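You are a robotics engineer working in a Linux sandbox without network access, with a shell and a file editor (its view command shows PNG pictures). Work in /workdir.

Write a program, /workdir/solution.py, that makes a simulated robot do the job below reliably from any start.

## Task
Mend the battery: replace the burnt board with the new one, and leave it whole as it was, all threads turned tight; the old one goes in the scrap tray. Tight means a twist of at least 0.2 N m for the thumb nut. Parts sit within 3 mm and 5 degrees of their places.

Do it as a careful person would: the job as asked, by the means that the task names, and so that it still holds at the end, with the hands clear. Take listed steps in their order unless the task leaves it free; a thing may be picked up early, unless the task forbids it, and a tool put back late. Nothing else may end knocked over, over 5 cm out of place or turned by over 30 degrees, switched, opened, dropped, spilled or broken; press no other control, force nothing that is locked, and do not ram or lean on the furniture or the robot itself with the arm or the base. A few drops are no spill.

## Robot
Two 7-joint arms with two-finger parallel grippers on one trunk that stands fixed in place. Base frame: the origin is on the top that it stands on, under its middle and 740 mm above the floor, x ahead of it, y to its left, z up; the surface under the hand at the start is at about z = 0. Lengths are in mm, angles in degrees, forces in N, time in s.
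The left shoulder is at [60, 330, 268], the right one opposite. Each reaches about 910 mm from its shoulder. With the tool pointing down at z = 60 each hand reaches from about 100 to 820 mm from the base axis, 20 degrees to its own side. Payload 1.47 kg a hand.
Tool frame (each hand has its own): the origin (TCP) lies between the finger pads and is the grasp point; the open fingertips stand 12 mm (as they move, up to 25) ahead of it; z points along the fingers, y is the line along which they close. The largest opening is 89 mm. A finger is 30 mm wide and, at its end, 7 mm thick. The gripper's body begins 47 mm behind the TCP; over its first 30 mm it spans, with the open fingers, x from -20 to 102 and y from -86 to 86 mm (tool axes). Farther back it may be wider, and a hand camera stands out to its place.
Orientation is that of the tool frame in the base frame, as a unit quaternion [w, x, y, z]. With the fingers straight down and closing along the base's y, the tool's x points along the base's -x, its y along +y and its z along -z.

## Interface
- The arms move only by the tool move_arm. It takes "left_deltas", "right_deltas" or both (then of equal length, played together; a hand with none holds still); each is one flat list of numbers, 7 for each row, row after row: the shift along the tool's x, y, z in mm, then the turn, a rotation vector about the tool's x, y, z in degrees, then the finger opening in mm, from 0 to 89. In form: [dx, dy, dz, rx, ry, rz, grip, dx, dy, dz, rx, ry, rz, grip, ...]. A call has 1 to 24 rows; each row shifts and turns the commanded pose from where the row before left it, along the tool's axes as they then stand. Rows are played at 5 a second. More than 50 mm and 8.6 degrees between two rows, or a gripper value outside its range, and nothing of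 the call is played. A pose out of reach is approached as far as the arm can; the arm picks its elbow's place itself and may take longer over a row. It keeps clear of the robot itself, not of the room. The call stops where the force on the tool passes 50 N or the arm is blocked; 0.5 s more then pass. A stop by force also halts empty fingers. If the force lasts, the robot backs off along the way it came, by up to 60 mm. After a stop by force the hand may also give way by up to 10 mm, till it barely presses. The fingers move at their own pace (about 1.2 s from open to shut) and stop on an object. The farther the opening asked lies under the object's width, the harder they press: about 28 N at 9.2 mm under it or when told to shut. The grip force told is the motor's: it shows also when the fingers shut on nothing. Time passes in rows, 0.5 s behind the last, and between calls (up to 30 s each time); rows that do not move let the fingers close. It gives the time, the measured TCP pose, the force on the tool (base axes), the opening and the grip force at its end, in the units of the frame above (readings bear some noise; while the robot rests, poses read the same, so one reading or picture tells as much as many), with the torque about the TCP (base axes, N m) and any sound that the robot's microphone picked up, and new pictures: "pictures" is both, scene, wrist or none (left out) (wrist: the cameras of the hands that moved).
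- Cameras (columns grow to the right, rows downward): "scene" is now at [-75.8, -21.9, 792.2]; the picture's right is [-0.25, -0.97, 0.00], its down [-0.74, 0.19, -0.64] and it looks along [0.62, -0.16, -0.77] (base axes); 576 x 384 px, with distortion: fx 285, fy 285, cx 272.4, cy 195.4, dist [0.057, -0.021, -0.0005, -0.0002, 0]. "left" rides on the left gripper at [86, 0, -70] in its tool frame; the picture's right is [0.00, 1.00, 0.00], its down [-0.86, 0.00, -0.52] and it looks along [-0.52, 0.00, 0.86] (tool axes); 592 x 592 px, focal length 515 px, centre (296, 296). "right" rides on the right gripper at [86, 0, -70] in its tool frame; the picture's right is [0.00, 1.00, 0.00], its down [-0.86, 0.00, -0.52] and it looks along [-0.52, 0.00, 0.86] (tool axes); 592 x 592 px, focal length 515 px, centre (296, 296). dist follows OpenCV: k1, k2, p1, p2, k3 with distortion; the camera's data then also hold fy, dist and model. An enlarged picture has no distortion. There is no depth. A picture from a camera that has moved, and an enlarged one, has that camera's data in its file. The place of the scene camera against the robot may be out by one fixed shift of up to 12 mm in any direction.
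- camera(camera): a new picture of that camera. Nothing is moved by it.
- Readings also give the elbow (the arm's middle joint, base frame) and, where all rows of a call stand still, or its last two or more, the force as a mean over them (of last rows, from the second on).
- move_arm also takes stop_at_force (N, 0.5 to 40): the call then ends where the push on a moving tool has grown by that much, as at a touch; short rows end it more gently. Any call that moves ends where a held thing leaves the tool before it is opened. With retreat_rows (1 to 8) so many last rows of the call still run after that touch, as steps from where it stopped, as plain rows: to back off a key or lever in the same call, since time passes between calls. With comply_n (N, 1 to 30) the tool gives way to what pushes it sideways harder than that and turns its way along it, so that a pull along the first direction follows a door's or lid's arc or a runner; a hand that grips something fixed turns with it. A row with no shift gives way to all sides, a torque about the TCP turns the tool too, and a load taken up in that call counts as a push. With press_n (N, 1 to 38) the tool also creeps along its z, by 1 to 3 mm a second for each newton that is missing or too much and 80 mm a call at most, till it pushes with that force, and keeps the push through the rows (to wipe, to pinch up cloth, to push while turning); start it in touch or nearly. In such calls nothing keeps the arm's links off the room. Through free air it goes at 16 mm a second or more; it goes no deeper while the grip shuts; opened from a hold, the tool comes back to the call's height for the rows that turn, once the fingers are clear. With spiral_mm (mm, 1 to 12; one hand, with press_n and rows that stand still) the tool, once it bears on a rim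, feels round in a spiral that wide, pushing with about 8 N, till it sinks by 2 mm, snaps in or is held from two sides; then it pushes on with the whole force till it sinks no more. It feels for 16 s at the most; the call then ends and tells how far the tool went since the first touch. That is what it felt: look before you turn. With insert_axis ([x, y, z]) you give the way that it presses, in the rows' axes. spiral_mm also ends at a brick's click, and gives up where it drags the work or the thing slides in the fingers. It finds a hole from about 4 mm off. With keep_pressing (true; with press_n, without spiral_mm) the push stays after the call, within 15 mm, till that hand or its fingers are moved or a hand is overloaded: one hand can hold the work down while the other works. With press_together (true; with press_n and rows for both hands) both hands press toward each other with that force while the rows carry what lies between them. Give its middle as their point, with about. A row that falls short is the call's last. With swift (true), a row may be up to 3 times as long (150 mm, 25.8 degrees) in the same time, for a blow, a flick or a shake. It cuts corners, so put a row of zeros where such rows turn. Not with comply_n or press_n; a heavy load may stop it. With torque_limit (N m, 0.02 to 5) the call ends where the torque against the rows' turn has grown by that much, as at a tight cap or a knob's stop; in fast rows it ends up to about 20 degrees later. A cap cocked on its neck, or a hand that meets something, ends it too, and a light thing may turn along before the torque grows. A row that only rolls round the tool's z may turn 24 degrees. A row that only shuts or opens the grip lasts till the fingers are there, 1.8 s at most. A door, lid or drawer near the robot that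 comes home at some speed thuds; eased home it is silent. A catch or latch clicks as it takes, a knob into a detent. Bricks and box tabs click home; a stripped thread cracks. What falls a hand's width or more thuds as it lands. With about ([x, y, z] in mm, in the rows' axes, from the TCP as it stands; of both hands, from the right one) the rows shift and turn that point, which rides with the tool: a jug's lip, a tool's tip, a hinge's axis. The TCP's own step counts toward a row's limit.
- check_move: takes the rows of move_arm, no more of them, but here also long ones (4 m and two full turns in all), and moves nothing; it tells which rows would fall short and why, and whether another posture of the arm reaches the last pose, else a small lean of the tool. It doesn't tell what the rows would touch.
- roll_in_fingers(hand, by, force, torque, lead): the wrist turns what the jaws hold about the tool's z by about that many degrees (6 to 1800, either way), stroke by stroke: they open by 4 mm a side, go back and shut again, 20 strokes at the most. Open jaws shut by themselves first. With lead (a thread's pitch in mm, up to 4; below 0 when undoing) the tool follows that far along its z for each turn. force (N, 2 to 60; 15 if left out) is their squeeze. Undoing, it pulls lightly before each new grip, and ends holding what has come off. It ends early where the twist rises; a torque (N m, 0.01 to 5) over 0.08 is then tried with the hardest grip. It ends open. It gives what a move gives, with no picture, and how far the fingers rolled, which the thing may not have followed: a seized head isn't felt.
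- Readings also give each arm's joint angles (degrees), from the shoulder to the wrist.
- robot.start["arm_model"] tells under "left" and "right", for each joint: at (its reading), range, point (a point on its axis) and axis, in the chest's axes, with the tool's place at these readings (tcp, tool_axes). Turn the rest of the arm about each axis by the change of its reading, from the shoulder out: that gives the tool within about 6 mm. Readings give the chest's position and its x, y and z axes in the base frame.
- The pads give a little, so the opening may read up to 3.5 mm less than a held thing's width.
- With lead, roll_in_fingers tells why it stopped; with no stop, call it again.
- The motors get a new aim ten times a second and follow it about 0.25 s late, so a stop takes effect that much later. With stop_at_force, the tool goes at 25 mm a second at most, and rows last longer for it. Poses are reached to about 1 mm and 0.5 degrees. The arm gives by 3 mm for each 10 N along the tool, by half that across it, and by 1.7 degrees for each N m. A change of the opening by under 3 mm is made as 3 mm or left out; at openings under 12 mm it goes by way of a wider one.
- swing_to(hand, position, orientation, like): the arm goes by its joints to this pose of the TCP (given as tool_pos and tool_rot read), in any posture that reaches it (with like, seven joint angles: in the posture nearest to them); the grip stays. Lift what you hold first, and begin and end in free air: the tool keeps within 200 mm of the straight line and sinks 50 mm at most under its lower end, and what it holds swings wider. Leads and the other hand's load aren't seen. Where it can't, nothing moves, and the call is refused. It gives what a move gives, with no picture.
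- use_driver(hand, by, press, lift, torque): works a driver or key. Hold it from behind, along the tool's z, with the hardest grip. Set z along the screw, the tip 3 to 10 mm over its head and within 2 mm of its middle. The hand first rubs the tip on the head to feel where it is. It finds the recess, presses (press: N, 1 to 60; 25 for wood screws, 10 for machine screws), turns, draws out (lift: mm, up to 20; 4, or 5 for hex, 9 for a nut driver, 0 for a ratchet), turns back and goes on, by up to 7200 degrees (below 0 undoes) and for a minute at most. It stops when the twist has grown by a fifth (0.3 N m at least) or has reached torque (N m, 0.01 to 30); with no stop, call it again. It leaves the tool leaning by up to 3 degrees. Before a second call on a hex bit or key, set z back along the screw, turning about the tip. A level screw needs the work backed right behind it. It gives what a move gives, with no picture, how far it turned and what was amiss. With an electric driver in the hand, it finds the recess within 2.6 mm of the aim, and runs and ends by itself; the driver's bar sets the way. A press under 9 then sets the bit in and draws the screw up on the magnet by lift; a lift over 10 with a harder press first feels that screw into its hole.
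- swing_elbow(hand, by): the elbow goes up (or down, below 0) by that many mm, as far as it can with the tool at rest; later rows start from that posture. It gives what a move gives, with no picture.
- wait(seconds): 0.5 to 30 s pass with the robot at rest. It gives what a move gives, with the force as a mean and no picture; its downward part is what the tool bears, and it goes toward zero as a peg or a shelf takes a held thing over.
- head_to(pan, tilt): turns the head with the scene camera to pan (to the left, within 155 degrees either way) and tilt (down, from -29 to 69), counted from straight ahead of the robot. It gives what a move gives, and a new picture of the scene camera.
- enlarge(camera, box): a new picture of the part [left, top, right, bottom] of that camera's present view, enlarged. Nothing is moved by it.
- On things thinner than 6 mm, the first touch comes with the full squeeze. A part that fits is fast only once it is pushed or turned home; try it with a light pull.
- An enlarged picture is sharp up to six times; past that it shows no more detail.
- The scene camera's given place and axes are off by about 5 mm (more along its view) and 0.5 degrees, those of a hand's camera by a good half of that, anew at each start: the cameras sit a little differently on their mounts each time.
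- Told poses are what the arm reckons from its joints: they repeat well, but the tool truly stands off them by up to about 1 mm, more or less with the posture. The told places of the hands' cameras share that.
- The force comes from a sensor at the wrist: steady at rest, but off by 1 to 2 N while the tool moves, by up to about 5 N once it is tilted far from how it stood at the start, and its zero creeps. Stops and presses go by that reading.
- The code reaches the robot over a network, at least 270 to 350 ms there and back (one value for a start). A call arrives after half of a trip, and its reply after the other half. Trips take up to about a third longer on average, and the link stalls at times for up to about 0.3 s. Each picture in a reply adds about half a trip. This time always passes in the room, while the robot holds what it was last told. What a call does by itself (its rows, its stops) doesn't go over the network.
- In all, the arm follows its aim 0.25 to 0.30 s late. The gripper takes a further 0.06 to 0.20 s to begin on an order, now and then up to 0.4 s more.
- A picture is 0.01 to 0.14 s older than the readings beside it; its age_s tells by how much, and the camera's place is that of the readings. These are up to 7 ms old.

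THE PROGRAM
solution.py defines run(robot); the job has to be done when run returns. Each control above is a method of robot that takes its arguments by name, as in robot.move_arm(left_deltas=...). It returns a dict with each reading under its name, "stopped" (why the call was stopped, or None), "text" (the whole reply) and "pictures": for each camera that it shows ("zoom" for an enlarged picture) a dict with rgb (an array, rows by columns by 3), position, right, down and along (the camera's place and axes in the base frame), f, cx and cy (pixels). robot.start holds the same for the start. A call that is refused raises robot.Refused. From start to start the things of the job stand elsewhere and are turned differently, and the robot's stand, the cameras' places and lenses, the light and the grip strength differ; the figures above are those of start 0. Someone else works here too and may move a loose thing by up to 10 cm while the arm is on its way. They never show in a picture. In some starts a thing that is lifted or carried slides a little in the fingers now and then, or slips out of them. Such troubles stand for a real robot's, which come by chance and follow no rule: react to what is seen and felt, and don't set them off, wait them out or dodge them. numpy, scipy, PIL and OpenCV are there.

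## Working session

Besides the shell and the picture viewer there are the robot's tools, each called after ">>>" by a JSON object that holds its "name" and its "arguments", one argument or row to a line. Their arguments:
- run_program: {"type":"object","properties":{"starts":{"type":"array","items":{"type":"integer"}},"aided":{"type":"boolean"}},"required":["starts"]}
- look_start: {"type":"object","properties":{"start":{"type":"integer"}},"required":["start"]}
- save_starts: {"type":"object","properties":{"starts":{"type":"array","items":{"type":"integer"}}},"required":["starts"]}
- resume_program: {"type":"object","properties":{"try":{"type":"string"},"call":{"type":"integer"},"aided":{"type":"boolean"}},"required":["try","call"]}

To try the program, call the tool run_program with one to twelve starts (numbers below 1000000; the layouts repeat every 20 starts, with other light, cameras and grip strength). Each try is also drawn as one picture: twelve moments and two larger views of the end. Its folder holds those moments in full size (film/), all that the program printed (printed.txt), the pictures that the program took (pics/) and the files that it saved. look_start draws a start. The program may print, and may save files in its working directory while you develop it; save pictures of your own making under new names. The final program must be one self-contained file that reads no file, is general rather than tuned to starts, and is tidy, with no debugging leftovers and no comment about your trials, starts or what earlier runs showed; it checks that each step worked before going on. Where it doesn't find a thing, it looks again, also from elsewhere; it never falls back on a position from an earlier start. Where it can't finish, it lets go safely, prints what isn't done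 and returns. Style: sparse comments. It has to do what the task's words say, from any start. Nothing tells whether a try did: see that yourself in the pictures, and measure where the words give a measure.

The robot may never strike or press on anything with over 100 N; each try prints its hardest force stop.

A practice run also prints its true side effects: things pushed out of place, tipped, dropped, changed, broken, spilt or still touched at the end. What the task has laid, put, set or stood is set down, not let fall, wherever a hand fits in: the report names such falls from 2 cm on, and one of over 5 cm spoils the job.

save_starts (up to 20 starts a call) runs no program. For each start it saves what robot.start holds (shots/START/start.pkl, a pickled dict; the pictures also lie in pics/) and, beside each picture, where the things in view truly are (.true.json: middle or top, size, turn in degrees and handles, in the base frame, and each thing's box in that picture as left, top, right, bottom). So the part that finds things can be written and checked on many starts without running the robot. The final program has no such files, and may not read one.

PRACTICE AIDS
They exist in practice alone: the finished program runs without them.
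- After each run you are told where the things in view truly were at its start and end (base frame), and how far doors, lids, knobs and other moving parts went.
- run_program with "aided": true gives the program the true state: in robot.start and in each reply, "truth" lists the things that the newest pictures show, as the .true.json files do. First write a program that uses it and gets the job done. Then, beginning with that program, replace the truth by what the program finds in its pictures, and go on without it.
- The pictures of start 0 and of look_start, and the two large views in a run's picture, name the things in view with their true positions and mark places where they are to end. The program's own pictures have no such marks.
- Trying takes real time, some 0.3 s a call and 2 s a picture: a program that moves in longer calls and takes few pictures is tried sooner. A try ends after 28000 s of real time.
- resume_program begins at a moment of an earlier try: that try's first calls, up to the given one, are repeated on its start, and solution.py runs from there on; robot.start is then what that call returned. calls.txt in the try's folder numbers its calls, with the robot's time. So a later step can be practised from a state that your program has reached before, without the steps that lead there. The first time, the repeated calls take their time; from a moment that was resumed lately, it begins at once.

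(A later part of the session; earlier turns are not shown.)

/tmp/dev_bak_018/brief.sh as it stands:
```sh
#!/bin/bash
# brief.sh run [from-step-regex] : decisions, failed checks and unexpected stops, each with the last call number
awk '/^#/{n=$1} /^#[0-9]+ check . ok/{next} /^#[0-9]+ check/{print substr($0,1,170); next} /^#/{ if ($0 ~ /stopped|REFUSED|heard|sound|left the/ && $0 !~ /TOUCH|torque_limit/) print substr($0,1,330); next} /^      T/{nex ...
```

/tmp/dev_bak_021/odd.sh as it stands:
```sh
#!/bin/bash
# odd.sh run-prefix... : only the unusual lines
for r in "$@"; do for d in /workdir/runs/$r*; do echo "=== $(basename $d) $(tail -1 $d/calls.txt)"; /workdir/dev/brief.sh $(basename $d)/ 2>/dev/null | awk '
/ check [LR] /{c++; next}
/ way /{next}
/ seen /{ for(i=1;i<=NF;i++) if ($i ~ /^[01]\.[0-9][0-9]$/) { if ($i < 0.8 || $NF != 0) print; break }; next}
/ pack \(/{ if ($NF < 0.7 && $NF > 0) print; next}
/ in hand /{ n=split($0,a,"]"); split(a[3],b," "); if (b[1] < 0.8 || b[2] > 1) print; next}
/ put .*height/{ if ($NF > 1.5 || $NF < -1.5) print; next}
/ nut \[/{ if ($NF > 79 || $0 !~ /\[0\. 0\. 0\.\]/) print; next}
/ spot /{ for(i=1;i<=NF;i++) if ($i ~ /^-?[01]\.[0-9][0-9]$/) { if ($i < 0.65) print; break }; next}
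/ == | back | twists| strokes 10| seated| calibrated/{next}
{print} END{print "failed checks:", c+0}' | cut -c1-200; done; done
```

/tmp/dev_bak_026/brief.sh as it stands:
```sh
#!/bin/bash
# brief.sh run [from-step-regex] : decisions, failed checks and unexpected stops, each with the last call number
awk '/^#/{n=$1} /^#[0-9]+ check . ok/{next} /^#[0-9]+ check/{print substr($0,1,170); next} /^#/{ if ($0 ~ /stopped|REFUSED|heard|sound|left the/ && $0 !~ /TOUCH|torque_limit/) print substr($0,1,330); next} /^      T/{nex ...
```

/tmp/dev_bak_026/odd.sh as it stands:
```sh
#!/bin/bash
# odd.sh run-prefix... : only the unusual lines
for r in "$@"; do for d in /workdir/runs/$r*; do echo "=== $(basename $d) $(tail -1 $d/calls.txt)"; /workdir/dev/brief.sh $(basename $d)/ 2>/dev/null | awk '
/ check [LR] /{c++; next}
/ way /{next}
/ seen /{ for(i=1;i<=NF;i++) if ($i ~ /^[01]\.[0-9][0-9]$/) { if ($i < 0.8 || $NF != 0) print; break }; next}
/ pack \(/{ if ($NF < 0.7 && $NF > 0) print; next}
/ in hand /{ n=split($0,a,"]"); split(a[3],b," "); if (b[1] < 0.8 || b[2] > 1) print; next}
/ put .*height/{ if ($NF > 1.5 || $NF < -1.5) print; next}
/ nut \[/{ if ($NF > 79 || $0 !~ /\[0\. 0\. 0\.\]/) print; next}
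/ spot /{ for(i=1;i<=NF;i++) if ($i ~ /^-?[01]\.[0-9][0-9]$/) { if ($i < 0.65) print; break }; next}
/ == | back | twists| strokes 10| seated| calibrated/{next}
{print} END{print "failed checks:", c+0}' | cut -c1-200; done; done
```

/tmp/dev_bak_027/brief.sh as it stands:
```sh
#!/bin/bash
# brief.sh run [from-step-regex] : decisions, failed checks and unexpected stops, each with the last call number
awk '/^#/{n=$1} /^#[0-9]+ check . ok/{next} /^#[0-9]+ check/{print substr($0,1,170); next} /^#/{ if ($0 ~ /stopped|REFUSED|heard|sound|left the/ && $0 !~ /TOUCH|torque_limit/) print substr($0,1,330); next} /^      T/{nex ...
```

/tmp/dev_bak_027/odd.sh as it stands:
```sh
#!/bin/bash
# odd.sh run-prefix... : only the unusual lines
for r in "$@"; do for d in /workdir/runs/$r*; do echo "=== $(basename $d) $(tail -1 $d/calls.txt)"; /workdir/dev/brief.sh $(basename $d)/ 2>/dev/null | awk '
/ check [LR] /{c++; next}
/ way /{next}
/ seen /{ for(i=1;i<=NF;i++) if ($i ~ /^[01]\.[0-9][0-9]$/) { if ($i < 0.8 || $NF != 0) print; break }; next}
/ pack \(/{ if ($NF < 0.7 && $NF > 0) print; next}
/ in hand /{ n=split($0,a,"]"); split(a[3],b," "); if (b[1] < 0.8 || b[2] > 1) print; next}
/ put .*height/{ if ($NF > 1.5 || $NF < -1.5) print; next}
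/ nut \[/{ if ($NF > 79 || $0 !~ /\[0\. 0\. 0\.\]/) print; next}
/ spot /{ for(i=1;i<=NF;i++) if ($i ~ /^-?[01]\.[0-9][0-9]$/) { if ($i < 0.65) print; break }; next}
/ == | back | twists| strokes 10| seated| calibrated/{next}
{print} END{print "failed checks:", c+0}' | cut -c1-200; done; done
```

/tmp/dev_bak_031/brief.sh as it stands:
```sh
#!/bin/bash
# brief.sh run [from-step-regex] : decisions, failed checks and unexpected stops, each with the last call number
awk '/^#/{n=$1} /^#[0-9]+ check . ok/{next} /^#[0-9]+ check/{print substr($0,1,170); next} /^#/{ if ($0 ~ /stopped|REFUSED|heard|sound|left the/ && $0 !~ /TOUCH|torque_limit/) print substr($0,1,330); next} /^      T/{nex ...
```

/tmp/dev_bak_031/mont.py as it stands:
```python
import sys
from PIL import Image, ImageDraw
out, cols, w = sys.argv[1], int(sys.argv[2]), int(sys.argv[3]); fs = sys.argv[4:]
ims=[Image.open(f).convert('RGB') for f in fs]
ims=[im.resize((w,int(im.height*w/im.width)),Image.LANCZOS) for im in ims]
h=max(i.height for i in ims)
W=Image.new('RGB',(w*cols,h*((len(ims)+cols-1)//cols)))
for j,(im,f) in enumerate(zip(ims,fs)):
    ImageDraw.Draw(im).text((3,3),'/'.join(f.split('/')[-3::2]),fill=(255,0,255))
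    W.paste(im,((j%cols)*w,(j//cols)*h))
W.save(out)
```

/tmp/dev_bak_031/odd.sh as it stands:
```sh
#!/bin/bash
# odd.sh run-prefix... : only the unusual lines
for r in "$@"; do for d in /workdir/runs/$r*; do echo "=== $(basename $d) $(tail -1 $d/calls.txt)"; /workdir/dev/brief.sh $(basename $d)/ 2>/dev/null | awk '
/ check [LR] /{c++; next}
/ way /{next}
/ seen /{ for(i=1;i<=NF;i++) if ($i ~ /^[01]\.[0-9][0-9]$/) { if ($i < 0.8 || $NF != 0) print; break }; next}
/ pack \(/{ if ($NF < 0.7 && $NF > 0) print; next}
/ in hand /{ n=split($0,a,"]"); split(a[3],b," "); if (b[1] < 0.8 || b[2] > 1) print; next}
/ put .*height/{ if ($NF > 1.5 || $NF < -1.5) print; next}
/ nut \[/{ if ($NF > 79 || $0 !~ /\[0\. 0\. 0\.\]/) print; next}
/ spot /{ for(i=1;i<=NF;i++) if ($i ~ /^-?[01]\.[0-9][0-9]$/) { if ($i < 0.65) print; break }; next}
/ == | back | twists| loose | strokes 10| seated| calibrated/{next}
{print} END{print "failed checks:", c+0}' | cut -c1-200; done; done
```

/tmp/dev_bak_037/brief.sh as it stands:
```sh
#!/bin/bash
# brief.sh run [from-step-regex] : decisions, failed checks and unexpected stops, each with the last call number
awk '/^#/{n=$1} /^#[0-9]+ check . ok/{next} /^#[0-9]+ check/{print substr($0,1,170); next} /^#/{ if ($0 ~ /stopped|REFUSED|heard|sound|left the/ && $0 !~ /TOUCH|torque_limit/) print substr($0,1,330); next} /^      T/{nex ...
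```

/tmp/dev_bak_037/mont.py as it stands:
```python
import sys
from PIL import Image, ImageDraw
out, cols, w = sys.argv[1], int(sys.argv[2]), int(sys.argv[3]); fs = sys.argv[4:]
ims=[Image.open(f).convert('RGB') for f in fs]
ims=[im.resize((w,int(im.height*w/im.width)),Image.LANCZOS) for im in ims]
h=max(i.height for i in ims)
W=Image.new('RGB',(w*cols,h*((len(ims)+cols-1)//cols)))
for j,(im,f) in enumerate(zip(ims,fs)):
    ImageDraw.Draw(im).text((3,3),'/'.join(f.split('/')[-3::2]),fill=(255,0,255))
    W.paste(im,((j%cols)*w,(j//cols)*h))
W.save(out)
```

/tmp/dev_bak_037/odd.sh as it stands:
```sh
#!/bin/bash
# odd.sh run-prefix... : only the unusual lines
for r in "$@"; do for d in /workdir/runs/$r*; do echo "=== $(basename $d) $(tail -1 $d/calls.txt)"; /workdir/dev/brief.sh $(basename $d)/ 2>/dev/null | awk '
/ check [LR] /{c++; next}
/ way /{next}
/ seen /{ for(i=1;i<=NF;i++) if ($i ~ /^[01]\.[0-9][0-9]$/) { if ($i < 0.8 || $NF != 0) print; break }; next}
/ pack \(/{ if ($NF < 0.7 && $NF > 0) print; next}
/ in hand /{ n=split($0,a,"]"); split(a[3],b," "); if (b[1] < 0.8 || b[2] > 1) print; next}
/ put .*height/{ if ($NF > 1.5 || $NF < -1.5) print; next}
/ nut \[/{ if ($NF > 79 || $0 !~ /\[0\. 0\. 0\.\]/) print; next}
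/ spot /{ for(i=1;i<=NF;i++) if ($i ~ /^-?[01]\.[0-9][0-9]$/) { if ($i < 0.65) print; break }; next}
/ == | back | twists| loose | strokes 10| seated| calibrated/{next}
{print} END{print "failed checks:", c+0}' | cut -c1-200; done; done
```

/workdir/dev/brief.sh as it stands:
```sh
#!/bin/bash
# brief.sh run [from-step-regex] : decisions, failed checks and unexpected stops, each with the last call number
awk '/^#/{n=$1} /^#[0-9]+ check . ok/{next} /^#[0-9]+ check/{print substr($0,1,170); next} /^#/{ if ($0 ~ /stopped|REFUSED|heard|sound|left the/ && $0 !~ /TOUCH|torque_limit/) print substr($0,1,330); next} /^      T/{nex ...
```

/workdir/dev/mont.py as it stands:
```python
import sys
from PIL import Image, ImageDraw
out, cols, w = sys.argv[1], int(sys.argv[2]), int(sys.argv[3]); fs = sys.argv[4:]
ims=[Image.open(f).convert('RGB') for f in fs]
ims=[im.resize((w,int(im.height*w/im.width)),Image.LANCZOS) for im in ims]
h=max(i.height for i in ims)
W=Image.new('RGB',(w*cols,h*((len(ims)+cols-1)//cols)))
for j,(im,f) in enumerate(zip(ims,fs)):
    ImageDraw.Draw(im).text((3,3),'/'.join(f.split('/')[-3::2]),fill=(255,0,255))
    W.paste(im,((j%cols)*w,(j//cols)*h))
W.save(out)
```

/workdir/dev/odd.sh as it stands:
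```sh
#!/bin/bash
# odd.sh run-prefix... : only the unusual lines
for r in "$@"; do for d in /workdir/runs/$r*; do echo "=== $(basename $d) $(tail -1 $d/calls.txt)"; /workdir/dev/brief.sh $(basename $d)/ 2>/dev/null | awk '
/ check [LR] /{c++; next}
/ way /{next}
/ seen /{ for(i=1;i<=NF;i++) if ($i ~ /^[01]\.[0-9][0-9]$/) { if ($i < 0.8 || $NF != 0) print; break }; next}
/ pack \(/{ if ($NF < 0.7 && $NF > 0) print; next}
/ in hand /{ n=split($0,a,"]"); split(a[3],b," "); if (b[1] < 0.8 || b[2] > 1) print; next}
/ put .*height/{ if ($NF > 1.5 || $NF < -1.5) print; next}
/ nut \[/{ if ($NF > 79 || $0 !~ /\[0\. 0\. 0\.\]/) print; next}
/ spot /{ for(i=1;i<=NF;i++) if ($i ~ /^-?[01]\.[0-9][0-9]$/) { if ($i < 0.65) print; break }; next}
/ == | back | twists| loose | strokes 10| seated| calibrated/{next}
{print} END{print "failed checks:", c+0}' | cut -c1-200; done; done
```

```bash
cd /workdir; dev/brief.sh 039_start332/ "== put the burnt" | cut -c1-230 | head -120
```

```text
#161 == put the burnt board in the scrap tray
#161 way burnt board left 2.6 grip 0/0 (218.6 -303.3 4.0|-111.2 0.0) rolls 26 35 stretch 375 577 z 133
#169 seen burnt board 0.98 (259.8 -71.3 50.3|-90.2 0.1) 0
#169 way burnt board left 2.6 grip 0/0 (218.6 -303.3 4.0|-111.2 0.0) rolls 27 35 stretch 377 577 z 133
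#181 in hand burnt board [ 0.11 0.17 -0.11] [-0.02 -0.21 -0.06] 0.94 1 (221.3 -301.7 72.6|-111.0 0.3)
#181 seen scrap tray 0.94 (207.8 -303.3 0.1|69.6 0.0) 0
#184 in hand burnt board [0.17 0. 0.08] [-0.28 -0.15 0.06] 0.94 1 (224.6 -291.1 72.5|-110.4 0.3)
#184 seen scrap tray 0.87 (211.4 -292.8 -0.0|69.6 0.0) 0
#187 in hand burnt board [-0.23 0.03 0.07] [ 0.03 0.05 -0.02] 0.94 1 (227.7 -280.8 73.0|-110.4 0.4)
#187 seen scrap tray 0.77 (215.2 -282.3 0.0|69.6 0.0) 0
#191 in hand burnt board [-0.05 -0.09 0.29] [ 0.04 -0.01 0.01] 0.94 1 (226.9 -284.7 73.0|-110.4 0.4)
#191 seen scrap tray 0.79 (214.6 -284.6 0.1|69.6 0.0) 0
#196 put burnt board [0. 0. 0.] height 26.50
#198 in hand burnt board [ 0.18 0.04 -0.39] [ 0.08 -0.16 -0.1 ] 0.94 1 (226.4 -286.5 34.0|-110.4 0.3)
#203 put burnt board [0. 0. 0.] height 25.60
#205 in hand burnt board [-0.16 -0.16 0.17] [0.04 0.05 0.12] 0.94 1 (226.4 -286.3 34.1|-110.3 0.4)
#209 in hand burnt board [-0.02 -0.18 -0.59] [ 0.24 0.32 -0.06] 0.95 1 (362.6 -278.2 69.8|-90.2 0.8)
#214 put burnt board [0. 0. 0.] height 0.00
#218 seen burnt board 0.98 (360.3 -279.4 0.2|-90.2 0.0) 0
#218 way burnt board left 1.0 grip 0/0 (224.0 -288.1 4.1|-110.4 0.0) rolls 26 35 stretch 603 564 z 102
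#221 seen burnt board 0.98 (360.2 -279.3 0.2|-90.2 0.1) 0
#221 way burnt board left 1.0 grip 0/0 (224.0 -288.1 4.1|-110.4 0.0) rolls 26 35 stretch 603 564 z 102
#231 in hand burnt board [0.52 0.05 0.54] [ 0.21 -0.21 -0.01] 0.94 1 (227.0 -286.8 74.0|-110.3 0.3)
#231 seen scrap tray 0.85 (213.1 -289.0 -0.1|69.6 0.0) 0
#236 put burnt board [0. 0. 0.] height 0.43
#240 seen burnt board 0.95 (223.5 -292.1 4.4|-110.3 0.1) 0
#240 seen scrap tray 0.93 (204.0 -313.1 -0.1|69.7 0.0) 0
#240 way burnt board left 1.7 grip 0/0 (218.6 -302.6 3.9|-110.3 0.0) rolls 35 34 stretch 567 576 z 102
#243 seen burnt board 0.98 (223.7 -292.0 4.5|-110.3 0.1) 0
#243 way burnt board left 1.7 grip 0/0 (218.6 -302.6 3.9|-110.3 0.0) rolls 35 34 stretch 567 576 z 102
#253 in hand burnt board [ 0.12 -0.09 -0.25] [ 0.02 0.28 -0.18] 0.94 1 (221.3 -300.0 73.4|-110.4 0.5)
#253 seen scrap tray 0.95 (207.9 -302.7 0.0|69.6 0.0) 0
#256 in hand burnt board [ 0.23 0.18 -0.01] [-0.06 0.02 0.19] 0.94 1 (225.4 -289.6 74.0|-110.3 0.3)
#256 seen scrap tray 0.88 (211.7 -292.3 0.1|69.6 0.0) 0
#259 in hand burnt board [-0.46 -0.16 -0.39] [-0.03 -0.03 0.01] 0.94 1 (223.9 -292.7 73.8|-110.3 0.3)
#259 seen scrap tray 0.87 (211.6 -292.2 -0.1|69.6 0.0) 0
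#264 put burnt board [0. 0. 0.] height 0.16
#268 seen burnt board 0.96 (221.3 -296.3 4.5|-110.4 0.0) 0
#268 seen scrap tray 0.92 (204.0 -313.2 0.1|69.7 0.0) 0
#268 way burnt board left 1.8 grip 0/0 (218.6 -302.6 4.1|-110.3 0.0) rolls 35 34 stretch 571 576 z 102
#271 seen burnt board 0.95 (221.2 -296.4 4.6|-110.4 0.1) 0
#271 way burnt board left 1.8 grip 0/0 (218.6 -302.6 4.1|-110.3 0.0) rolls 35 34 stretch 571 576 z 102
#282 in hand burnt board [-0.6 -0.08 0.02] [-0.16 0.3 0.01] 0.94 1 (221.7 -299.4 74.2|-110.4 0.4)
#282 seen scrap tray 0.95 (207.8 -302.8 0.0|69.6 0.0) 0
#285 in hand burnt board [-0.44 0.15 -0.12] [-0.03 -0.02 0.01] 0.94 1 (225.3 -289.6 73.8|-110.3 0.4)
#285 seen scrap tray 0.88 (211.9 -292.4 0.0|69.6 0.0) 0
#288 in hand burnt board [ 0.07 0.04 -0.31] [ 0.04 -0.01 0.01] 0.94 1 (224.1 -293.2 73.5|-110.3 0.4)
#288 seen scrap tray 0.87 (211.0 -294.5 -0.2|69.6 0.0) 0
#291 put burnt board [0. 0. 0.] height 0.42
#295 seen burnt board 0.95 (221.1 -298.5 4.5|-110.3 0.1) 0
#295 seen scrap tray 0.95 (204.3 -313.3 0.0|69.7 0.0) 0
#295 way burnt board left 1.8 grip 0/0 (218.9 -302.8 4.0|-110.3 0.0) rolls 35 34 stretch 573 577 z 102
#298 seen burnt board 0.96 (220.8 -298.3 4.5|-110.3 0.1) 0
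#298 way burnt board left 1.8 grip 0/0 (218.9 -302.8 4.0|-110.3 0.0) rolls 35 34 stretch 573 577 z 102
#309 in hand burnt board [ 0.45 0.12 -0.02] [ 0.24 -0.03 -0.11] 0.94 1 (221.5 -301.1 74.1|-110.3 0.5)
#309 seen scrap tray 0.94 (207.9 -302.8 0.1|69.6 0.0) 0
#312 in hand burnt board [ 0.07 -0.2 0.1 ] [-0.07 0.03 0.12] 0.94 1 (225.1 -290.3 74.4|-110.2 0.2)
#312 seen scrap tray 0.85 (212.4 -290.2 0.0|69.6 0.0) 0
#315 in hand burnt board [ 0.35 0.19 -0.01] [-0.06 0.03 -0.01] 0.94 1 (224.6 -291.7 74.4|-110.2 0.3)
#315 seen scrap tray 0.87 (211.8 -292.4 0.1|69.6 0.0) 0
#320 put burnt board [0. 0. 0.] height 0.45
#324 seen burnt board 0.97 (222.0 -295.9 4.5|-110.3 0.1) 0
#324 seen scrap tray 0.92 (204.3 -313.4 -0.1|69.7 0.0) 0
#324 way burnt board left 1.7 grip 0/0 (218.8 -302.8 3.9|-110.3 0.0) rolls 35 34 stretch 570 577 z 102
#327 seen burnt board 0.98 (221.7 -295.7 4.5|-110.2 0.1) 0
#327 way burnt board left 1.7 grip 0/0 (218.8 -302.8 3.9|-110.3 0.0) rolls 35 34 stretch 570 577 z 102
#337 in hand burnt board [ 0.24 0.17 -0.07] [ 0.05 0.03 -0.08] 0.95 1 (221.1 -300.4 73.6|-110.2 0.5)
#337 seen scrap tray 0.95 (207.9 -302.9 0.2|69.6 0.0) 0
#340 in hand burnt board [-0.17 0.15 -0.15] [0.13 0.09 0.04] 0.94 1 (225.1 -289.4 74.5|-110.3 0.3)
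#340 seen scrap tray 0.85 (212.7 -290.3 0.2|69.6 0.0) 0
#343 in hand burnt board [ 0.01 -0.37 -0.09] [-0.01 0.01 0.03] 0.94 1 (224.6 -291.3 74.2|-110.2 0.3)
#343 seen scrap tray 0.87 (211.8 -292.4 -0.0|69.6 0.0) 0
#346 put burnt board [0. 0. 0.] height 0.41
#350 seen burnt board 0.98 (222.3 -296.3 4.5|-110.3 0.1) 0
#350 seen scrap tray 0.92 (204.3 -313.4 0.0|69.7 0.0) 0
#350 way burnt board left 1.7 grip 0/0 (218.8 -302.8 4.0|-110.3 0.0) rolls 35 34 stretch 571 577 z 102
#353 seen burnt board 0.97 (222.1 -296.3 4.5|-110.3 0.1) 0
#353 way burnt board left 1.7 grip 0/0 (218.8 -302.8 4.0|-110.3 0.0) rolls 35 34 stretch 571 577 z 102
#365 in hand burnt board [ 0.33 -0.1 -0.11] [-0.41 -0.18 -0.09] 0.94 1 (221.2 -300.9 73.6|-110.3 0.4)
#365 seen scrap tray 0.95 (207.9 -302.9 0.0|69.6 0.0) 0
#368 in hand burnt board [-0.33 0.07 0.12] [-0.13 -0.03 0.09] 0.94 1 (224.9 -289.7 73.9|-110.2 0.2)
#368 seen scrap tray 0.85 (212.7 -290.3 0.1|69.6 0.0) 0
#371 in hand burnt board [0.21 0.08 0.07] [-0.05 -0.02 -0.01] 0.94 1 (223.8 -291.8 74.0|-110.2 0.2)
#371 seen scrap tray 0.87 (211.8 -292.5 0.1|69.6 0.0) 0
#374 put burnt board [0. 0. 0.] height 0.67
#378 seen burnt board 0.96 (222.2 -295.8 4.4|-110.8 0.1) 0
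#378 seen scrap tray 0.92 (204.2 -313.3 -0.0|69.6 0.0) 0
#378 way burnt board left 1.7 grip 0/0 (218.8 -302.8 4.0|-110.4 0.0) rolls 35 34 stretch 570 576 z 102
#381 seen burnt board 0.97 (222.3 -295.9 4.4|-110.8 0.1) 0
#381 way burnt board left 1.7 grip 0/0 (218.8 -302.8 4.0|-110.4 0.0) rolls 35 34 stretch 570 576 z 102
#392 in hand burnt board [-0.34 -0.21 0.3 ] [-0.14 0.08 -0.09] 0.94 1 (221.7 -299.7 74.4|-110.3 0.2)
#392 seen scrap tray 0.95 (207.8 -302.8 -0.0|69.6 0.0) 0
#395 in hand burnt board [ 0.24 0.19 -0.1 ] [ 0.04 -0.03 0.01] 0.94 1 (225.1 -290.7 73.9|-110.3 0.2)
#395 seen scrap tray 0.88 (211.8 -292.4 -0.0|69.6 0.0) 0
#398 in hand burnt board [-0.31 0.4 0.14] [-0.08 -0.05 0.03] 0.94 1 (224.0 -293.2 73.8|-110.3 0.2)
#398 seen scrap tray 0.87 (212.0 -292.5 0.0|69.6 0.0) 0
#402 put burnt board [0. 0. 0.] height 0.42
#406 seen burnt board 0.97 (221.3 -295.1 4.5|-110.4 0.1) 0
#406 seen scrap tray 0.95 (203.9 -313.1 0.1|69.6 0.0) 0
#406 way burnt board left 1.7 grip 0/0 (218.5 -302.5 4.1|-110.4 0.0) rolls 35 34 stretch 570 576 z 102
#409 seen burnt board 0.96 (221.2 -295.2 4.4|-110.3 0.1) 0
#409 way burnt board left 1.7 grip 0/0 (218.5 -302.5 4.1|-110.4 0.0) rolls 35 34 stretch 570 576 z 102
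#421 in hand burnt board [-0.06 0.04 0.25] [0.07 0.09 0.01] 0.94 1 (221.6 -300.5 74.6|-110.4 0.3)
#421 seen scrap tray 0.95 (207.9 -302.7 -0.0|69.6 0.0) 0
#424 in hand burnt board [ 0.46 -0.05 0.02] [-0.15 0.01 0.06] 0.94 1 (225.5 -290.3 74.4|-110.3 0.3)
#424 seen scrap tray 0.85 (211.8 -292.3 -0.1|69.6 0.0) 0
#427 in hand burnt board [-0.29 0.15 0.32] [ 0.03 0.01 -0.02] 0.94 1 (224.4 -293.3 74.6|-110.3 0.3)
#427 seen scrap tray 0.85 (211.9 -292.3 0.1|69.6 0.0) 0
#432 put burnt board [0. 0. 0.] height 0.54
#436 seen burnt board 0.97 (221.7 -297.3 4.4|-110.5 0.1) 0
#436 seen scrap tray 0.92 (204.3 -313.1 -0.1|69.6 0.0) 0
#436 way burnt board left 1.7 grip 0/0 (218.9 -302.5 3.9|-110.4 0.0) rolls 35 34 stretch 572 576 z 102
#439 seen burnt board 0.98 (221.5 -297.4 4.6|-110.4 0.1) 0
#439 way burnt board left 1.7 grip 0/0 (218.9 -302.5 3.9|-110.4 0.0) rolls 35 34 stretch 572 576 z 102
#449 in hand burnt board [-0.42 0.18 0.06] [ 0.1 0.12 -0.05] 0.94 1 (222.2 -299.7 73.8|-110.4 0.4)
#449 seen scrap tray 0.95 (208.1 -302.6 0.1|69.6 0.0) 0
#452 in hand burnt board [ 0.19 -0.06 -0.27] [-0.1 0.04 0.05] 0.94 1 (226.6 -289.8 74.0|-110.4 0.4)
#452 seen scrap tray 0.84 (211.9 -292.2 -0.2|69.6 0.0) 0
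#455 in hand burnt board [-0.08 -0.22 0.01] [ 0.05 -0.05 -0.04] 0.94 1 (225.0 -293.0 74.0|-110.4 0.3)
#455 seen scrap tray 0.85 (211.0 -294.4 -0.1|69.6 0.0) 0
```

```bash
cd /workdir; dev/odd.sh 039_start402 039_start31 039_start30 039_start334 039_start322 | cut -c1-170
```

```text
=== 039_start402 379 808.1 s move_arm
#216 in hand hatch [ 0.61 -0.9 0.24] [-0.45 -0.11 -0.07] 0.78 6 (263.1 -70.5 137.7|-89.9 0.6)
#234 MISSING thumb nut
#286 turns 5.97
#355 turns 6.00
#377 closed 0.96
failed checks: 0
=== 039_start310 388 758.6 s move_arm
#147 in hand burnt board [-0.62 0.07 -0.06] [-0.25 -0.56 0.07] 0.82 6 (817.4 -112.4 61.7|-4.1 0.5)
#245 turns 5.99
#316 in hand thumb nut [ 0.02 -0.76 -3.65] [ 0.17 -0.67 0. ] 0.74 6 (642.3 -40.3 146.7|-123.8 0.7)
#347 turns 6.01
#386 closed 0.95
failed checks: 0
=== 039_start313 381 826.0 s move_arm
#289 turns 6.02
#357 turns 6.07
#379 closed 0.85
failed checks: 0
=== 039_start314 403 849.3 s move_arm
#120 in hand thumb nut [-0.33 0.83 -0.86] [ 0.3 -0.27 0. ] 0.82 6 (279.2 279.6 69.7|90.2 0.4)
#214 put new board [0. 0. 0.] height 5.87
#221 put new board [0. 0. 0.] height 6.18
#231 seen new board 0.14 (260.5 23.6 56.4|-94.4 15.0) 0
#313 turns 6.06
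#379 turns 6.02
#401 closed 0.94
failed checks: 8
=== 039_start315 440 865.1 s move_arm
#72 move_ R t160 n24 g13.0 p[343.8,99.7,151.4] yaw52.0 tilt0.1 q[42,13,14,113,-4,53,7] F[-0.1,0.1,0.0] Mz0.00 gap12.8/0 heard: thud / stopped in row 18 (right hand): the 
#72 MISSING thumb nut
#90 move_ R t188 n4 g13.2 p[333.9,90.8,86.4] yaw0.5 tilt0.4 q[45,17,11,120,-4,42,59] F[0.0,0.0,-0.2] Mz0.01 gap13.6/0 stopped in row 1 (right hand): the held thing left t
#90 MISSING thumb nut
#103 MISSING thumb nut
#183 MISSING hatch
#184 move_ R t380 n2 g0.0 p[260.0,-70.2,159.0] yaw89.6 tilt0.5 q[59,-22,-7,150,-3,51,-34] F[-0.2,-0.1,0.3] Mz0.00 gap0.0/21 stopped in row 1 (right hand): the held thing 
#279 in hand hatch [ 0.11 -0.49 0.29] [-0.27 -0.06 -0.03] 0.80 6 (258.6 -70.9 137.6|-90.2 0.4)
#297 move_ R {'stop_at_force': 12} t578 n5 g13.2 p[380.6,139.7,47.1] yaw-0.0 tilt0.3 q[-93,-38,144,103,29,47,36] F[0.2,-0.2,-0.2] Mz0.01 gap13.1/0 stopped in row 5 (right
#297 MISSING thumb nut
#348 turns 6.00
#415 turns 6.02
#438 closed 0.95
failed checks: 0
=== 039_start318 453 860.8 s move_arm
#1 spot new board 0.46 (688.7 164.7 0.0|89.1 0.0)
#132 in hand thumb nut [ 0.13 -0.32 0.88] [-0.17 0.95 0. ] 0.57 6 (279.3 -79.7 69.7|0.2 0.9)
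#209 put new board [0. 0. 0.] height 6.24
#312 turns 6.00
#412 turns 6.05
#451 closed 0.92
failed checks: 20
=== 039_start301 415 783.1 s move_arm
#116 in hand thumb nut [0.16 0.38 0.74] [-0.19 0.38 0. ] 0.79 6 (261.1 -19.6 70.8|0.3 0.6)
#184 BUMP
#322 turns 6.02
#391 turns 6.00
#413 closed 0.96
failed checks: 40
=== 039_start302 401 811.5 s move_arm
#158 move_ R {'stop_at_force': 12} t351 n5 g6.0 p[260.5,-71.0,98.7] yaw90.2 tilt0.0 q[60,-14,-8,155,-3,38,-35] F[0.6,-0.2,-0.3] Mz0.01 gap6.4/0 stopped in row 5 (right ha
#158 MISSING burnt board
#197 MISSING new board
#222 seen new board 0.66 (260.7 -72.1 49.9|-90.1 0.0) 0
#237 in hand hatch [-1.21 0.02 -4.08] [-0.27 0.34 0.04] 0.78 6 (258.9 -72.5 133.7|-89.8 0.5)
#290 turns 6.01
#359 turns 6.01
#399 closed 0.95
failed checks: 0
=== 039_start307 472 897.6 s move_arm
#1 spot scrap tray 0.15 (724.0 240.0 0.0|7.6 0.0)
#16 spot scrap tray 0.64 (212.0 -344.0 0.0|84.0 0.0)
#181 seen scrap tray 0.74 (217.6 -331.9 0.3|83.9 0.0) 0
#184 seen scrap tray 0.72 (218.5 -321.7 0.2|83.9 0.0) 0
#330 turns 6.16
#367 in hand thumb nut [-0.94 -0.54 -0.09] [-0.13 -0.59 -0. ] 0.82 6 (260.0 -191.9 147.4|51.0 0.6)
#396 turns 6.02
#470 closed 0.90
failed checks: 8
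=== 039_start334 448 850.5 s move_arm
#209 seen new board 0.51 (259.1 28.8 50.1|-90.4 0.6) 0
#289 turns 5.97
#372 turns 6.01
#446 closed 0.94
failed checks: 0
=== 039_start322 399 803.2 s move_arm
#206 seen new board 0.64 (259.1 -68.4 50.1|-90.1 0.0) 0
#219 in hand hatch [-0.87 0.45 -0.02] [-0.1 -0.01 -0.1 ] 0.69 6 (258.7 -67.6 137.6|-90.0 0.2)
#219 pack (258.8 -38.2 0.1|-90.0 0.0) 0.20
#240 MISSING thumb nut
#291 turns 6.03
#375 turns 5.99
#397 closed 0.96
failed checks: 4
```

```bash
cd /workdir; ls runs/039_start332/pics/*.png | xargs -n1 basename | sed -n '24,40p' | tr '\n' ' '; echo; python3 dev/mont.py tmp/m332.png 4 400 $(ls runs/039_start332/pics/*.png | sed -n '27,34p'); dev/brief.sh 039_start307/ "== put the burnt" | cut -c1-200 | head -24;  dev/brief.sh 039_start314/ "== fit the new" | cut -c1-200 | head -36; dev/brief.sh 039_start301/ | grep -B12 -A8 BUMP | cut -c1-260
```

```text
131_right.png 166_right.png 173_right.png 176_right.png 186_right.png 196_right.png 205_left.png 217_left.png 221_left.png 224_left.png 228_left.png 235_left.png 243_left.png 247_left.png 257_left.png 260_left.png 270_left.png 
#166 == put the burnt board in the scrap tray
#166 way burnt board left 1.2 grip 0/0 (233.1 -328.2 4.0|-96.0 0.0) rolls 24 21 stretch 421 605 z 133
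#169 seen burnt board 0.98 (261.1 -120.1 50.4|-90.0 0.0) 0
#169 way burnt board left 1.2 grip 0/0 (233.1 -328.2 4.0|-96.0 0.0) rolls 24 21 stretch 421 605 z 133
#181 in hand burnt board [1.1 0.47 0.58] [-0.05 -0.2 -0. ] 0.95 1 (233.2 -329.4 74.7|-96.0 0.4)
#181 seen scrap tray 0.74 (217.6 -331.9 0.3|83.9 0.0) 0
#184 in hand burnt board [ 0.25 -0.05 -0.17] [ 0.02 -0.16 0.02] 0.95 1 (229.3 -318.7 73.6|-96.0 0.2)
#184 seen scrap tray 0.72 (218.5 -321.7 0.2|83.9 0.0) 0
#187 in hand burnt board [-0.23 0.19 -0.08] [ 0.06 -0. 0.01] 0.95 1 (228.6 -323.4 73.8|-96.0 0.3)
#187 seen scrap tray 0.81 (217.7 -329.1 0.2|83.9 0.0) 0
#192 put burnt board [0. 0. 0.] height 0.10
#196 seen burnt board 0.97 (227.7 -330.4 4.4|-96.0 0.0) 0
#196 seen scrap tray 0.93 (214.9 -355.9 0.2|83.9 0.0) 0
#196 way burnt board left 1.9 grip 0/15 (214.9 -355.9 4.2|-96.1 0.0) rolls 23 21 stretch 546 567 z 103
#197 check L left hand would fall short: row 9 (row 9: the arm would meet the robot's body; short by 10.0 mm and 0.0 degrees; no clear posture reaches the last pose from 
#198 check L left hand would fall short: row 9 (row 9: the arm would meet the robot's body; short by 10.0 mm and 0.0 degrees; no clear posture reaches the last pose from 
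#199 check L left hand would fall short: row 9 (row 9: the arm would meet the robot's body; short by 10.0 mm and 0.0 degrees; no clear posture reaches the last pose from 
#200 check L left hand would fall short: row 9 (row 9: the arm would meet the robot's body; short by 10.0 mm and 0.0 degrees; no clear posture reaches the last pose from 
#200 way burnt board left 2.3 grip 0/15 (224.9 -356.9 4.2|-96.1 0.0) rolls 23 22 stretch 546 571 z 103
#203 seen burnt board 1.00 (227.8 -330.6 4.5|-96.0 0.0) 0
#203 way burnt board left 2.3 grip 0/15 (224.9 -356.9 4.2|-96.1 0.0) rolls 23 22 stretch 546 571 z 103
#212 in hand burnt board [-0.08 0.63 -0.2 ] [-0.01 -0.25 0.01] 1.00 1 (217.8 -337.9 71.7|-96.2 0.3)
#212 seen scrap tray 0.98 (214.9 -356.3 0.4|83.9 0.0) 0
#214 put burnt board [0. 0. 0.] height -0.05
#180 == fit the new board
#180 way new board right 5.7 grip -90/-15 (259.7 30.4 50.0|-89.9 0.0) rolls 93 -112 stretch 539 312 z 149
#185 check R right hand would fall short: row 13, 14, 15, 16, 17, 18, 19, 20, 21, 22 (row 13: the arm would meet the other arm; short by 14.0 mm and 0.0 degrees; another 
#186 check R right hand would fall short: row 13, 14, 15, 16, 17, 18, 19, 20, 21, 22 (row 13: the arm would meet the other arm; short by 14.0 mm and 0.0 degrees; another 
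#187 check R right hand would fall short: row 13, 14, 15, 16, 17, 18, 19, 20, 21, 22 (row 13: the arm would meet the other arm; short by 14.0 mm and 0.0 degrees; another 
#188 check R right hand would fall short: row 13, 14, 15, 16, 17, 18, 19, 20, 21, 22 (row 13: the arm would meet the other arm; short by 16.0 mm and 0.0 degrees; another 
#188 way new board right 9.9 grip 90/25 (258.6 29.5 50.0|-89.8 0.0) rolls -91 75 stretch 538 296 z 145
#189 check R right hand would fall short: row 9, 10, 11, 12, 13, 14, 15, 16 (row 9: the arm would meet the other arm; short by 7.0 mm and 1.0 degrees; another posture of 
#190 check R right hand would fall short: row 10, 11, 12, 13, 14, 15, 16, 17, 18 (row 10: the arm would meet the other arm; short by 75.0 mm and 0.0 degrees; another post
#191 check R right hand would fall short: row 10, 11, 12, 13, 14, 15, 16, 17 (row 10: the arm would meet the other arm; short by 72.0 mm and 0.0 degrees; another posture 
#192 check R right hand would fall short: row 10, 11, 12, 13, 14, 15, 16, 17 (row 10: the arm would meet the other arm; short by 72.0 mm and 0.0 degrees; another posture 
#192 way new board right 10.6 grip -90/-25 (258.6 29.5 50.0|-89.8 0.0) rolls 89 -105 stretch 538 296 z 145
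#196 seen new board 0.94 (185.0 285.4 0.1|71.8 0.0) 0
#196 way new board right 10.6 grip -90/-25 (258.6 29.5 50.0|-89.8 0.0) rolls 87 -105 stretch 549 296 z 145
#209 in hand new board [ 1.22 -0.03 -0.41] [-0.1 -0.38 0.17] 0.99 1 (227.2 28.7 111.3|-89.4 0.3)
#209 pack (258.7 59.6 -0.1|-90.0 0.0) 0.95
#214 put new board [0. 0. 0.] height 5.87
#216 in hand new board [0.08 0.26 0.21] [-0.17 0.01 0.17] 1.00 1 (258.8 28.3 80.4|-89.8 0.1)
#221 put new board [0. 0. 0.] height 6.18
#223 in hand new board [-0.14 -0.11 0.11] [ 0.06 -0. 0.18] 1.00 1 (259.5 29.0 79.5|-89.6 0.0)
#227 put new board [1.4 0. 0. ] height 0.38
#231 seen new board 0.14 (260.5 23.6 56.4|-94.4 15.0) 0
#235 seen new board 1.00 (259.0 28.9 50.0|-90.1 0.0) 0
#235 pack (258.7 59.6 0.1|-89.9 0.0) 0.93
#235 == fit the hatch
#235 way hatch left 1.0 grip 0/0 (258.7 29.6 68.0|-89.9 0.0) rolls 35 33 stretch 246 294 z 153
#240 seen hatch 0.99 (379.8 359.6 -0.3|150.0 0.1) 0
#240 way hatch left 1.0 grip 0/0 (259.7 30.4 68.0|-89.9 0.0) rolls 35 34 stretch 246 294 z 153
#252 in hand hatch [-0.5 0.27 0.42] [ 0.12 -0.15 0.12] 0.87 1 (256.4 29.2 137.8|-90.0 0.5)
#252 pack (259.7 60.4 0.0|-89.9 0.0) 0.00
#257 put hatch [0. 0. 0.] height -0.08
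#261 seen hatch 0.97 (259.6 30.1 67.8|90.5 0.0) 0
#261 pack (259.4 60.0 0.2|-89.9 0.0) 1.00
#261 == screw a thumb nut on tight
#261 way thumb nut right 1.0 grip 30/0 (259.4 100.0 78.0|-89.9 0.0) rolls 31 125 stretch 578 407 z 158
#267 seen thumb nut 0.88 (380.5 239.8 0.0|-0.0 0.0) 0
#161 check L left hand would fall short: row 15, 16, 17, 18 (row 15: the arm would meet the other arm; short by 60.0 mm and 4.0 degrees; no clear posture reaches the last
#162 check L left hand would fall short: row 15, 16, 17, 18 (row 15: the arm would meet the other arm; short by 60.0 mm and 4.0 degrees; no clear posture reaches the last
#163 check L left hand would fall short: row 15, 16, 17, 18 (row 15: the arm would meet the other arm; short by 60.0 mm and 4.0 degrees; no clear posture reaches the last
#163 way burnt board left 2.6 grip 0/15 (228.4 -316.1 4.0|-83.0 0.0) rolls 19 9 stretch 228 528 z 136
#166 seen burnt board 0.89 (159.8 -20.2 50.6|-89.8 0.0) 0
#166 way burnt board left 2.6 grip 0/15 (228.4 -316.1 4.0|-83.0 0.0) rolls 19 9 stretch 230 528 z 137
#176 check L left hand would fall short: row 6, 7, 8 (row 6: the arm would meet the other arm; short by 55.0 mm and 4.0 degrees; another posture of the arm reaches the la
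#177 check L left hand would fall short: row 6, 7, 8 (row 6: the arm would meet the other arm; short by 54.0 mm and 4.0 degrees; another posture of the arm reaches the la
#178 check L left hand would fall short: row 5, 6, 7, 8 (row 5: the arm would meet the other arm; short by 10.0 mm and 1.0 degrees; another posture of the arm reaches the
#179 check L left hand would fall short: row 5, 6, 7, 8 (row 5: the arm would meet the other arm; short by 29.0 mm and 2.0 degrees; another posture of the arm reaches the
#182 in hand burnt board [ 0.65 -0.51 0.39] [ 0.08 -0.4 0.09] 1.00 1 (226.2 -300.6 73.5|-83.3 0.6)
#182 seen scrap tray 0.97 (225.5 -311.7 0.7|111.2 0.0) 0
#184 BUMP
#185 check L left hand would fall short: row 2, 3, 4 (row 2: the arm would meet the other arm; short by 8.0 mm and 14.0 degrees; no clear posture reaches the last pose fr
#186 check L left hand would fall short: row 2, 3, 4 (row 2: the arm would meet the other arm; short by 8.0 mm and 14.0 degrees; no clear posture reaches the last pose fr
#187 check L left hand would fall short: row 2, 3, 4 (row 2: the arm would meet the other arm; short by 5.0 mm and 9.0 degrees; no clear posture reaches the last pose fro
#188 check L left hand would fall short: row 2, 3, 4 (row 2: the arm would meet the other arm; short by 5.0 mm and 8.0 degrees; no clear posture reaches the last pose fro
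#189 check L left hand would fall short: row 2, 3, 4 (row 2: the arm would meet the other arm; short by 6.0 mm and 4.0 degrees; another posture of the arm reaches the las
#190 check L left hand would fall short: row 2, 3, 4 (row 2: the arm would meet the other arm; short by 6.0 mm and 4.0 degrees; another posture of the arm reaches the las
#191 check L left hand would fall short: row 3, 4 (row 3: the arm would meet the other arm; short by 45.0 mm and 1.0 degrees; another posture of the arm reaches the last 
#192 check L left hand would fall short: row 3, 4 (row 3: the arm would meet the other arm; short by 99.0 mm and 1.0 degrees; another posture of the arm reaches the last 
```

View /workdir/tmp/m332.png

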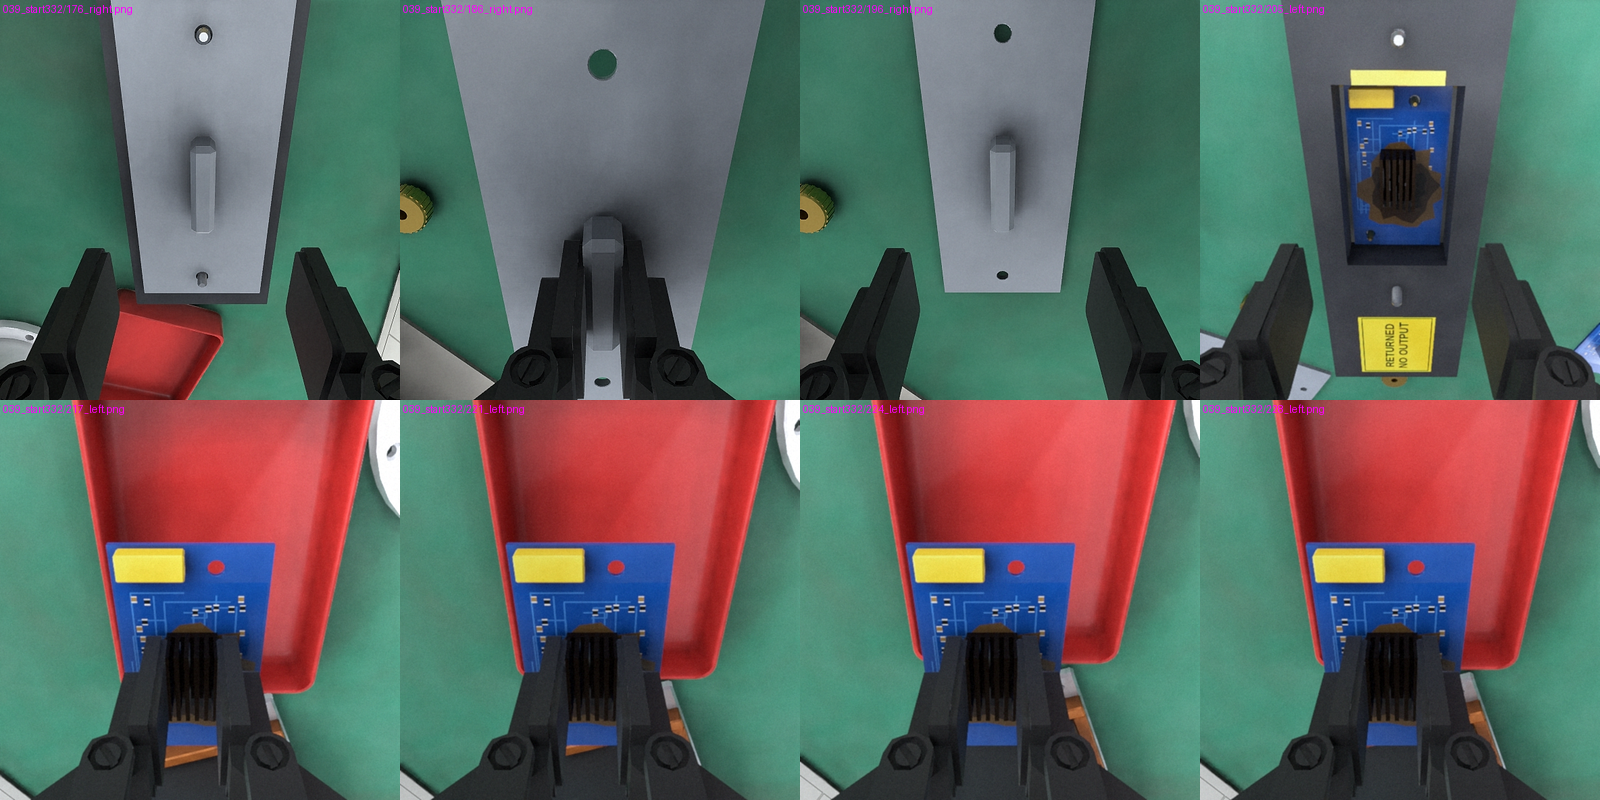

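```bash
cd /workdir; grep -a -A3 '^#18[34] ' runs/039_start301/log.txt | cut -c1-420 | head -12; dev/brief.sh 039_start301/ | grep -A40 BUMP | grep -v check | cut -c1-200 | head -12; sed -n '/def travel/,/def use/p;/def bring_over/,/def carry/p' dev/f_handle.py; sed -n '/def play/,/def settle/p' dev/b_arm.py; grep -n "TRAY_ROOM\|TRAY_FLOOR" dev/[a-g]_*.py
```

```text
#183 move_ L  t362 n2 g6.0 p[226.0,-297.2,103.3] yaw-82.9 tilt15.3 q[84,33,-11,98,13,34,-17] F[0.2,0.2,0.3] Mz-0.02 gap18.1/28 left hand out of reach, approached as far as the arm can: row 1 (row 1: the arm would meet the other arm; short by 38.0 mm and 4.0 degrees)
      T (burntb,[226,-300,79],-83,1)
#184 move_ L  t363 n1 g6.0 p[226.4,-296.5,103.3] yaw-83.5 tilt14.8 q[84,33,-11,97,13,35,-17] F[-0.2,0.0,0.1] Mz0.00 gap18.1/28 
      T (burntb,[226,-299,79],-83,0)
   BUMP
#185 check L left hand would fall short: row 2, 3, 4 (row 2: the arm would meet the other arm; short by 8.0 mm and 14.0 degrees; no clear posture reaches the last pose from here; it does with the tool turned by [-14.0, -5.0, 0.0] degrees about the base axes)
#184 BUMP
#207 in hand burnt board [ 0.05 0.3 -0.31] [ 0.03 -0.01 0.09] 1.00 1 (225.4 -294.3 72.4|-88.7 0.4)
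#207 seen scrap tray 0.98 (225.4 -311.7 0.7|111.2 0.0) 0
#212 put burnt board [0. 0. 0.] height 0.24
#216 seen burnt board 0.98 (224.7 -312.1 5.3|-88.8 0.0) 0
#216 seen scrap tray 0.98 (225.6 -311.6 0.9|111.2 0.0) 0
#216 == fit the new board
#216 way new board right 1.7 grip 180/0 (160.2 -19.5 50.0|-90.0 0.0) rolls -87 -18 stretch 521 257 z 148
#224 seen new board 1.00 (248.3 224.7 0.2|-23.1 0.1) 0
#224 way new board right 1.7 grip 180/0 (159.5 -19.3 50.0|-89.7 0.0) rolls -86 -18 stretch 510 257 z 148
#236 in hand new board [ 0.47 -0.15 0.11] [0.55 0.05 0.01] 0.99 1 (162.3 -18.7 120.5|-90.0 0.6)
#236 pack (160.0 10.7 0.3|-89.8 0.0) 1.00
    def travel(self, arm, goal, onward=()):
        """Go to a pose from which the arm can also follow the onward stations. Returns whether it went."""
        arm.lift_elbow()
        routes = self.bench.routes(arm, arm.aim, arm.present_roll(), goal, arm.held, arm.grip)
        for stations in itertools.islice(routes, 0, 8, 2):
            if arm.can_follow(stations + list(onward)):
                try:
                    arm.follow(stations)
                except Bump as bump:
                    self.keep_higher(bump)
                    return self.travel(arm, goal, onward)
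                return True
        return False

    def keep_higher(self, bump):
        log("   BUMP")  # dbg
        self.bench.headroom += 25
        if self.bench.headroom > 80:
            raise Trouble(bump)

    def use(self, arm):
    def bring_over(self, arm, goals):
        """Carry the held thing above the easiest goal, and measure both there."""
        thing, bench = arm.held, self.bench
        for _ in range(TRIES):
            for _, goal in self.ranked(arm, thing, arm.grip, goals, 12):
                T = goal.pose @ arm.grip.pose
                if self.travel(arm, backed(T, HOVER), [T]):
                    break
            else:
                return None
            view, expected = arm.look(), goal.pose
            self.check_grip(arm, view)
            view = self.past_load(arm, view)
            if goal.base is bench.pack:
                self.check_pack(view, OPEN_PACK if thing is bench.new else PACK)
            elif goal.base and not self.sight(goal.base, view):
                self.find(goal.base)
                continue
            elif not goal.base and bench.occupied(thing, goal.pose, view):
                log("   OCCUPIED", show(goal.pose))  # dbg
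                goals = [other for other in goals if apart(other.pose, goal.pose)[0] > 50]
                continue
            if apart(expected, goal.pose)[0] < 10:
                return goal
        return None

    def put(self, arm, goals):
        """Set the held thing down at a goal. Returns whether it is seen to lie there."""
        thing, goal = arm.held, self.bring_over(arm, goals)
        if goal is None:
            return False
        exact = goal.base is self.bench.pack
        for shift in NUDGES[:1] + NUDGES[:7 if exact else 1]:
            T = goal.pose @ pose(shift) @ arm.grip.pose
            gap = 30 if goal.base else 15
            arm.settle(raised(T, gap))
            arm.feel(raised(arm.aim, -gap - 3))
            height = thing.pose[2, 3] - goal.pose[2, 3]
            log("   put", thing.name, shift, "height %.2f" % height)  # dbg
            if height < (2.0 if exact else 10.0):
                break
            arm.follow([raised(T, 30)])
            self.check_grip(arm, arm.look())
        else:
            arm.follow([raised(arm.aim, 40)])
            self.bench.block(goal.pose)
            return False
        self.let_go(arm)
        if thing.fallen:
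            self.find(thing)
            return False
        arm.fingers(AJAR)
        view = arm.look()
        if not self.sight(thing, view):
            self.find(thing)
        if exact:
            self.check_pack(view, OPEN_PACK if thing is self.bench.new else PACK)
        elif goal.base and not self.sight(goal.base, view):
            self.find(goal.base)
        shift, turn = apart(goal.pose, thing.pose)
        return shift < 2.2 and turn < 2.5 if exact else shift < 15 or not goal.base

    def carry(self, thing, goals=None, setter=None):
    def play(self, poses, openings=None, **options):
        """Follow the poses, one a row. Returns why the arm stopped early, or None."""
        openings = openings or [self.opening] * len(poses)
        for i in range(0, len(poses), 24):
            start, part = self.aim, poses[i:i + 24]
            reply = self.robot.move_arm(**self.rows(part, openings[i:]), **options)
            self.read(reply)
            self.aim, self.opening = part[-1], openings[i + len(part) - 1]
            stopped = reply["stopped"] or (apart(self.tool, self.aim)[0] > 12 and "it fell short")
            if stopped:
                on_line = "row's line" in stopped
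                self.aim = nearest(through(start, part, 0.1), self.tool) if on_line else self.tool
            self.check_hold()
            if stopped:
                return stopped
        return None

    def follow(self, stations):
        """Pass the stations in free air and come to rest at the last. When stopped, back off."""
        poses = [self.aim] + through(self.aim, stations)
        stopped = self.play(poses[1:] + stations[-1:])
        if stopped:
            reached = np.argmin([sum(apart(T, self.tool)) for T in poses])
            if "left the tool" in stopped:  # no obstacle; this may be told a call after the fingers have shown it
                self.rest()
                return self.follow(poses[reached:])
            self.play(through(self.aim, poses[max(0, reached - 2):max(1, reached)][::-1]))
            raise Bump(f"the {self.side} arm was stopped ({stopped})")

    def settle(self, T):
dev/d_shapes.py:39:PACK_TOP, HATCH_TOP, STUD_TOP, BOARD_SEAT, TRAY_FLOOR = 68.0, 72.0, 80.0, 50.0, 4.0
dev/e_bench.py:190:            return TRAY_FLOOR
dev/g_job.py:11:TRAY_ROOM = (69, 44)
dev/g_job.py:40:            place = flat(x, y, TRAY_FLOOR, yaw)
dev/g_job.py:41:            spare = (TRAY_ROOM - abs(apply(place, self.bench.old.hull)[:, :2])).min()
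```

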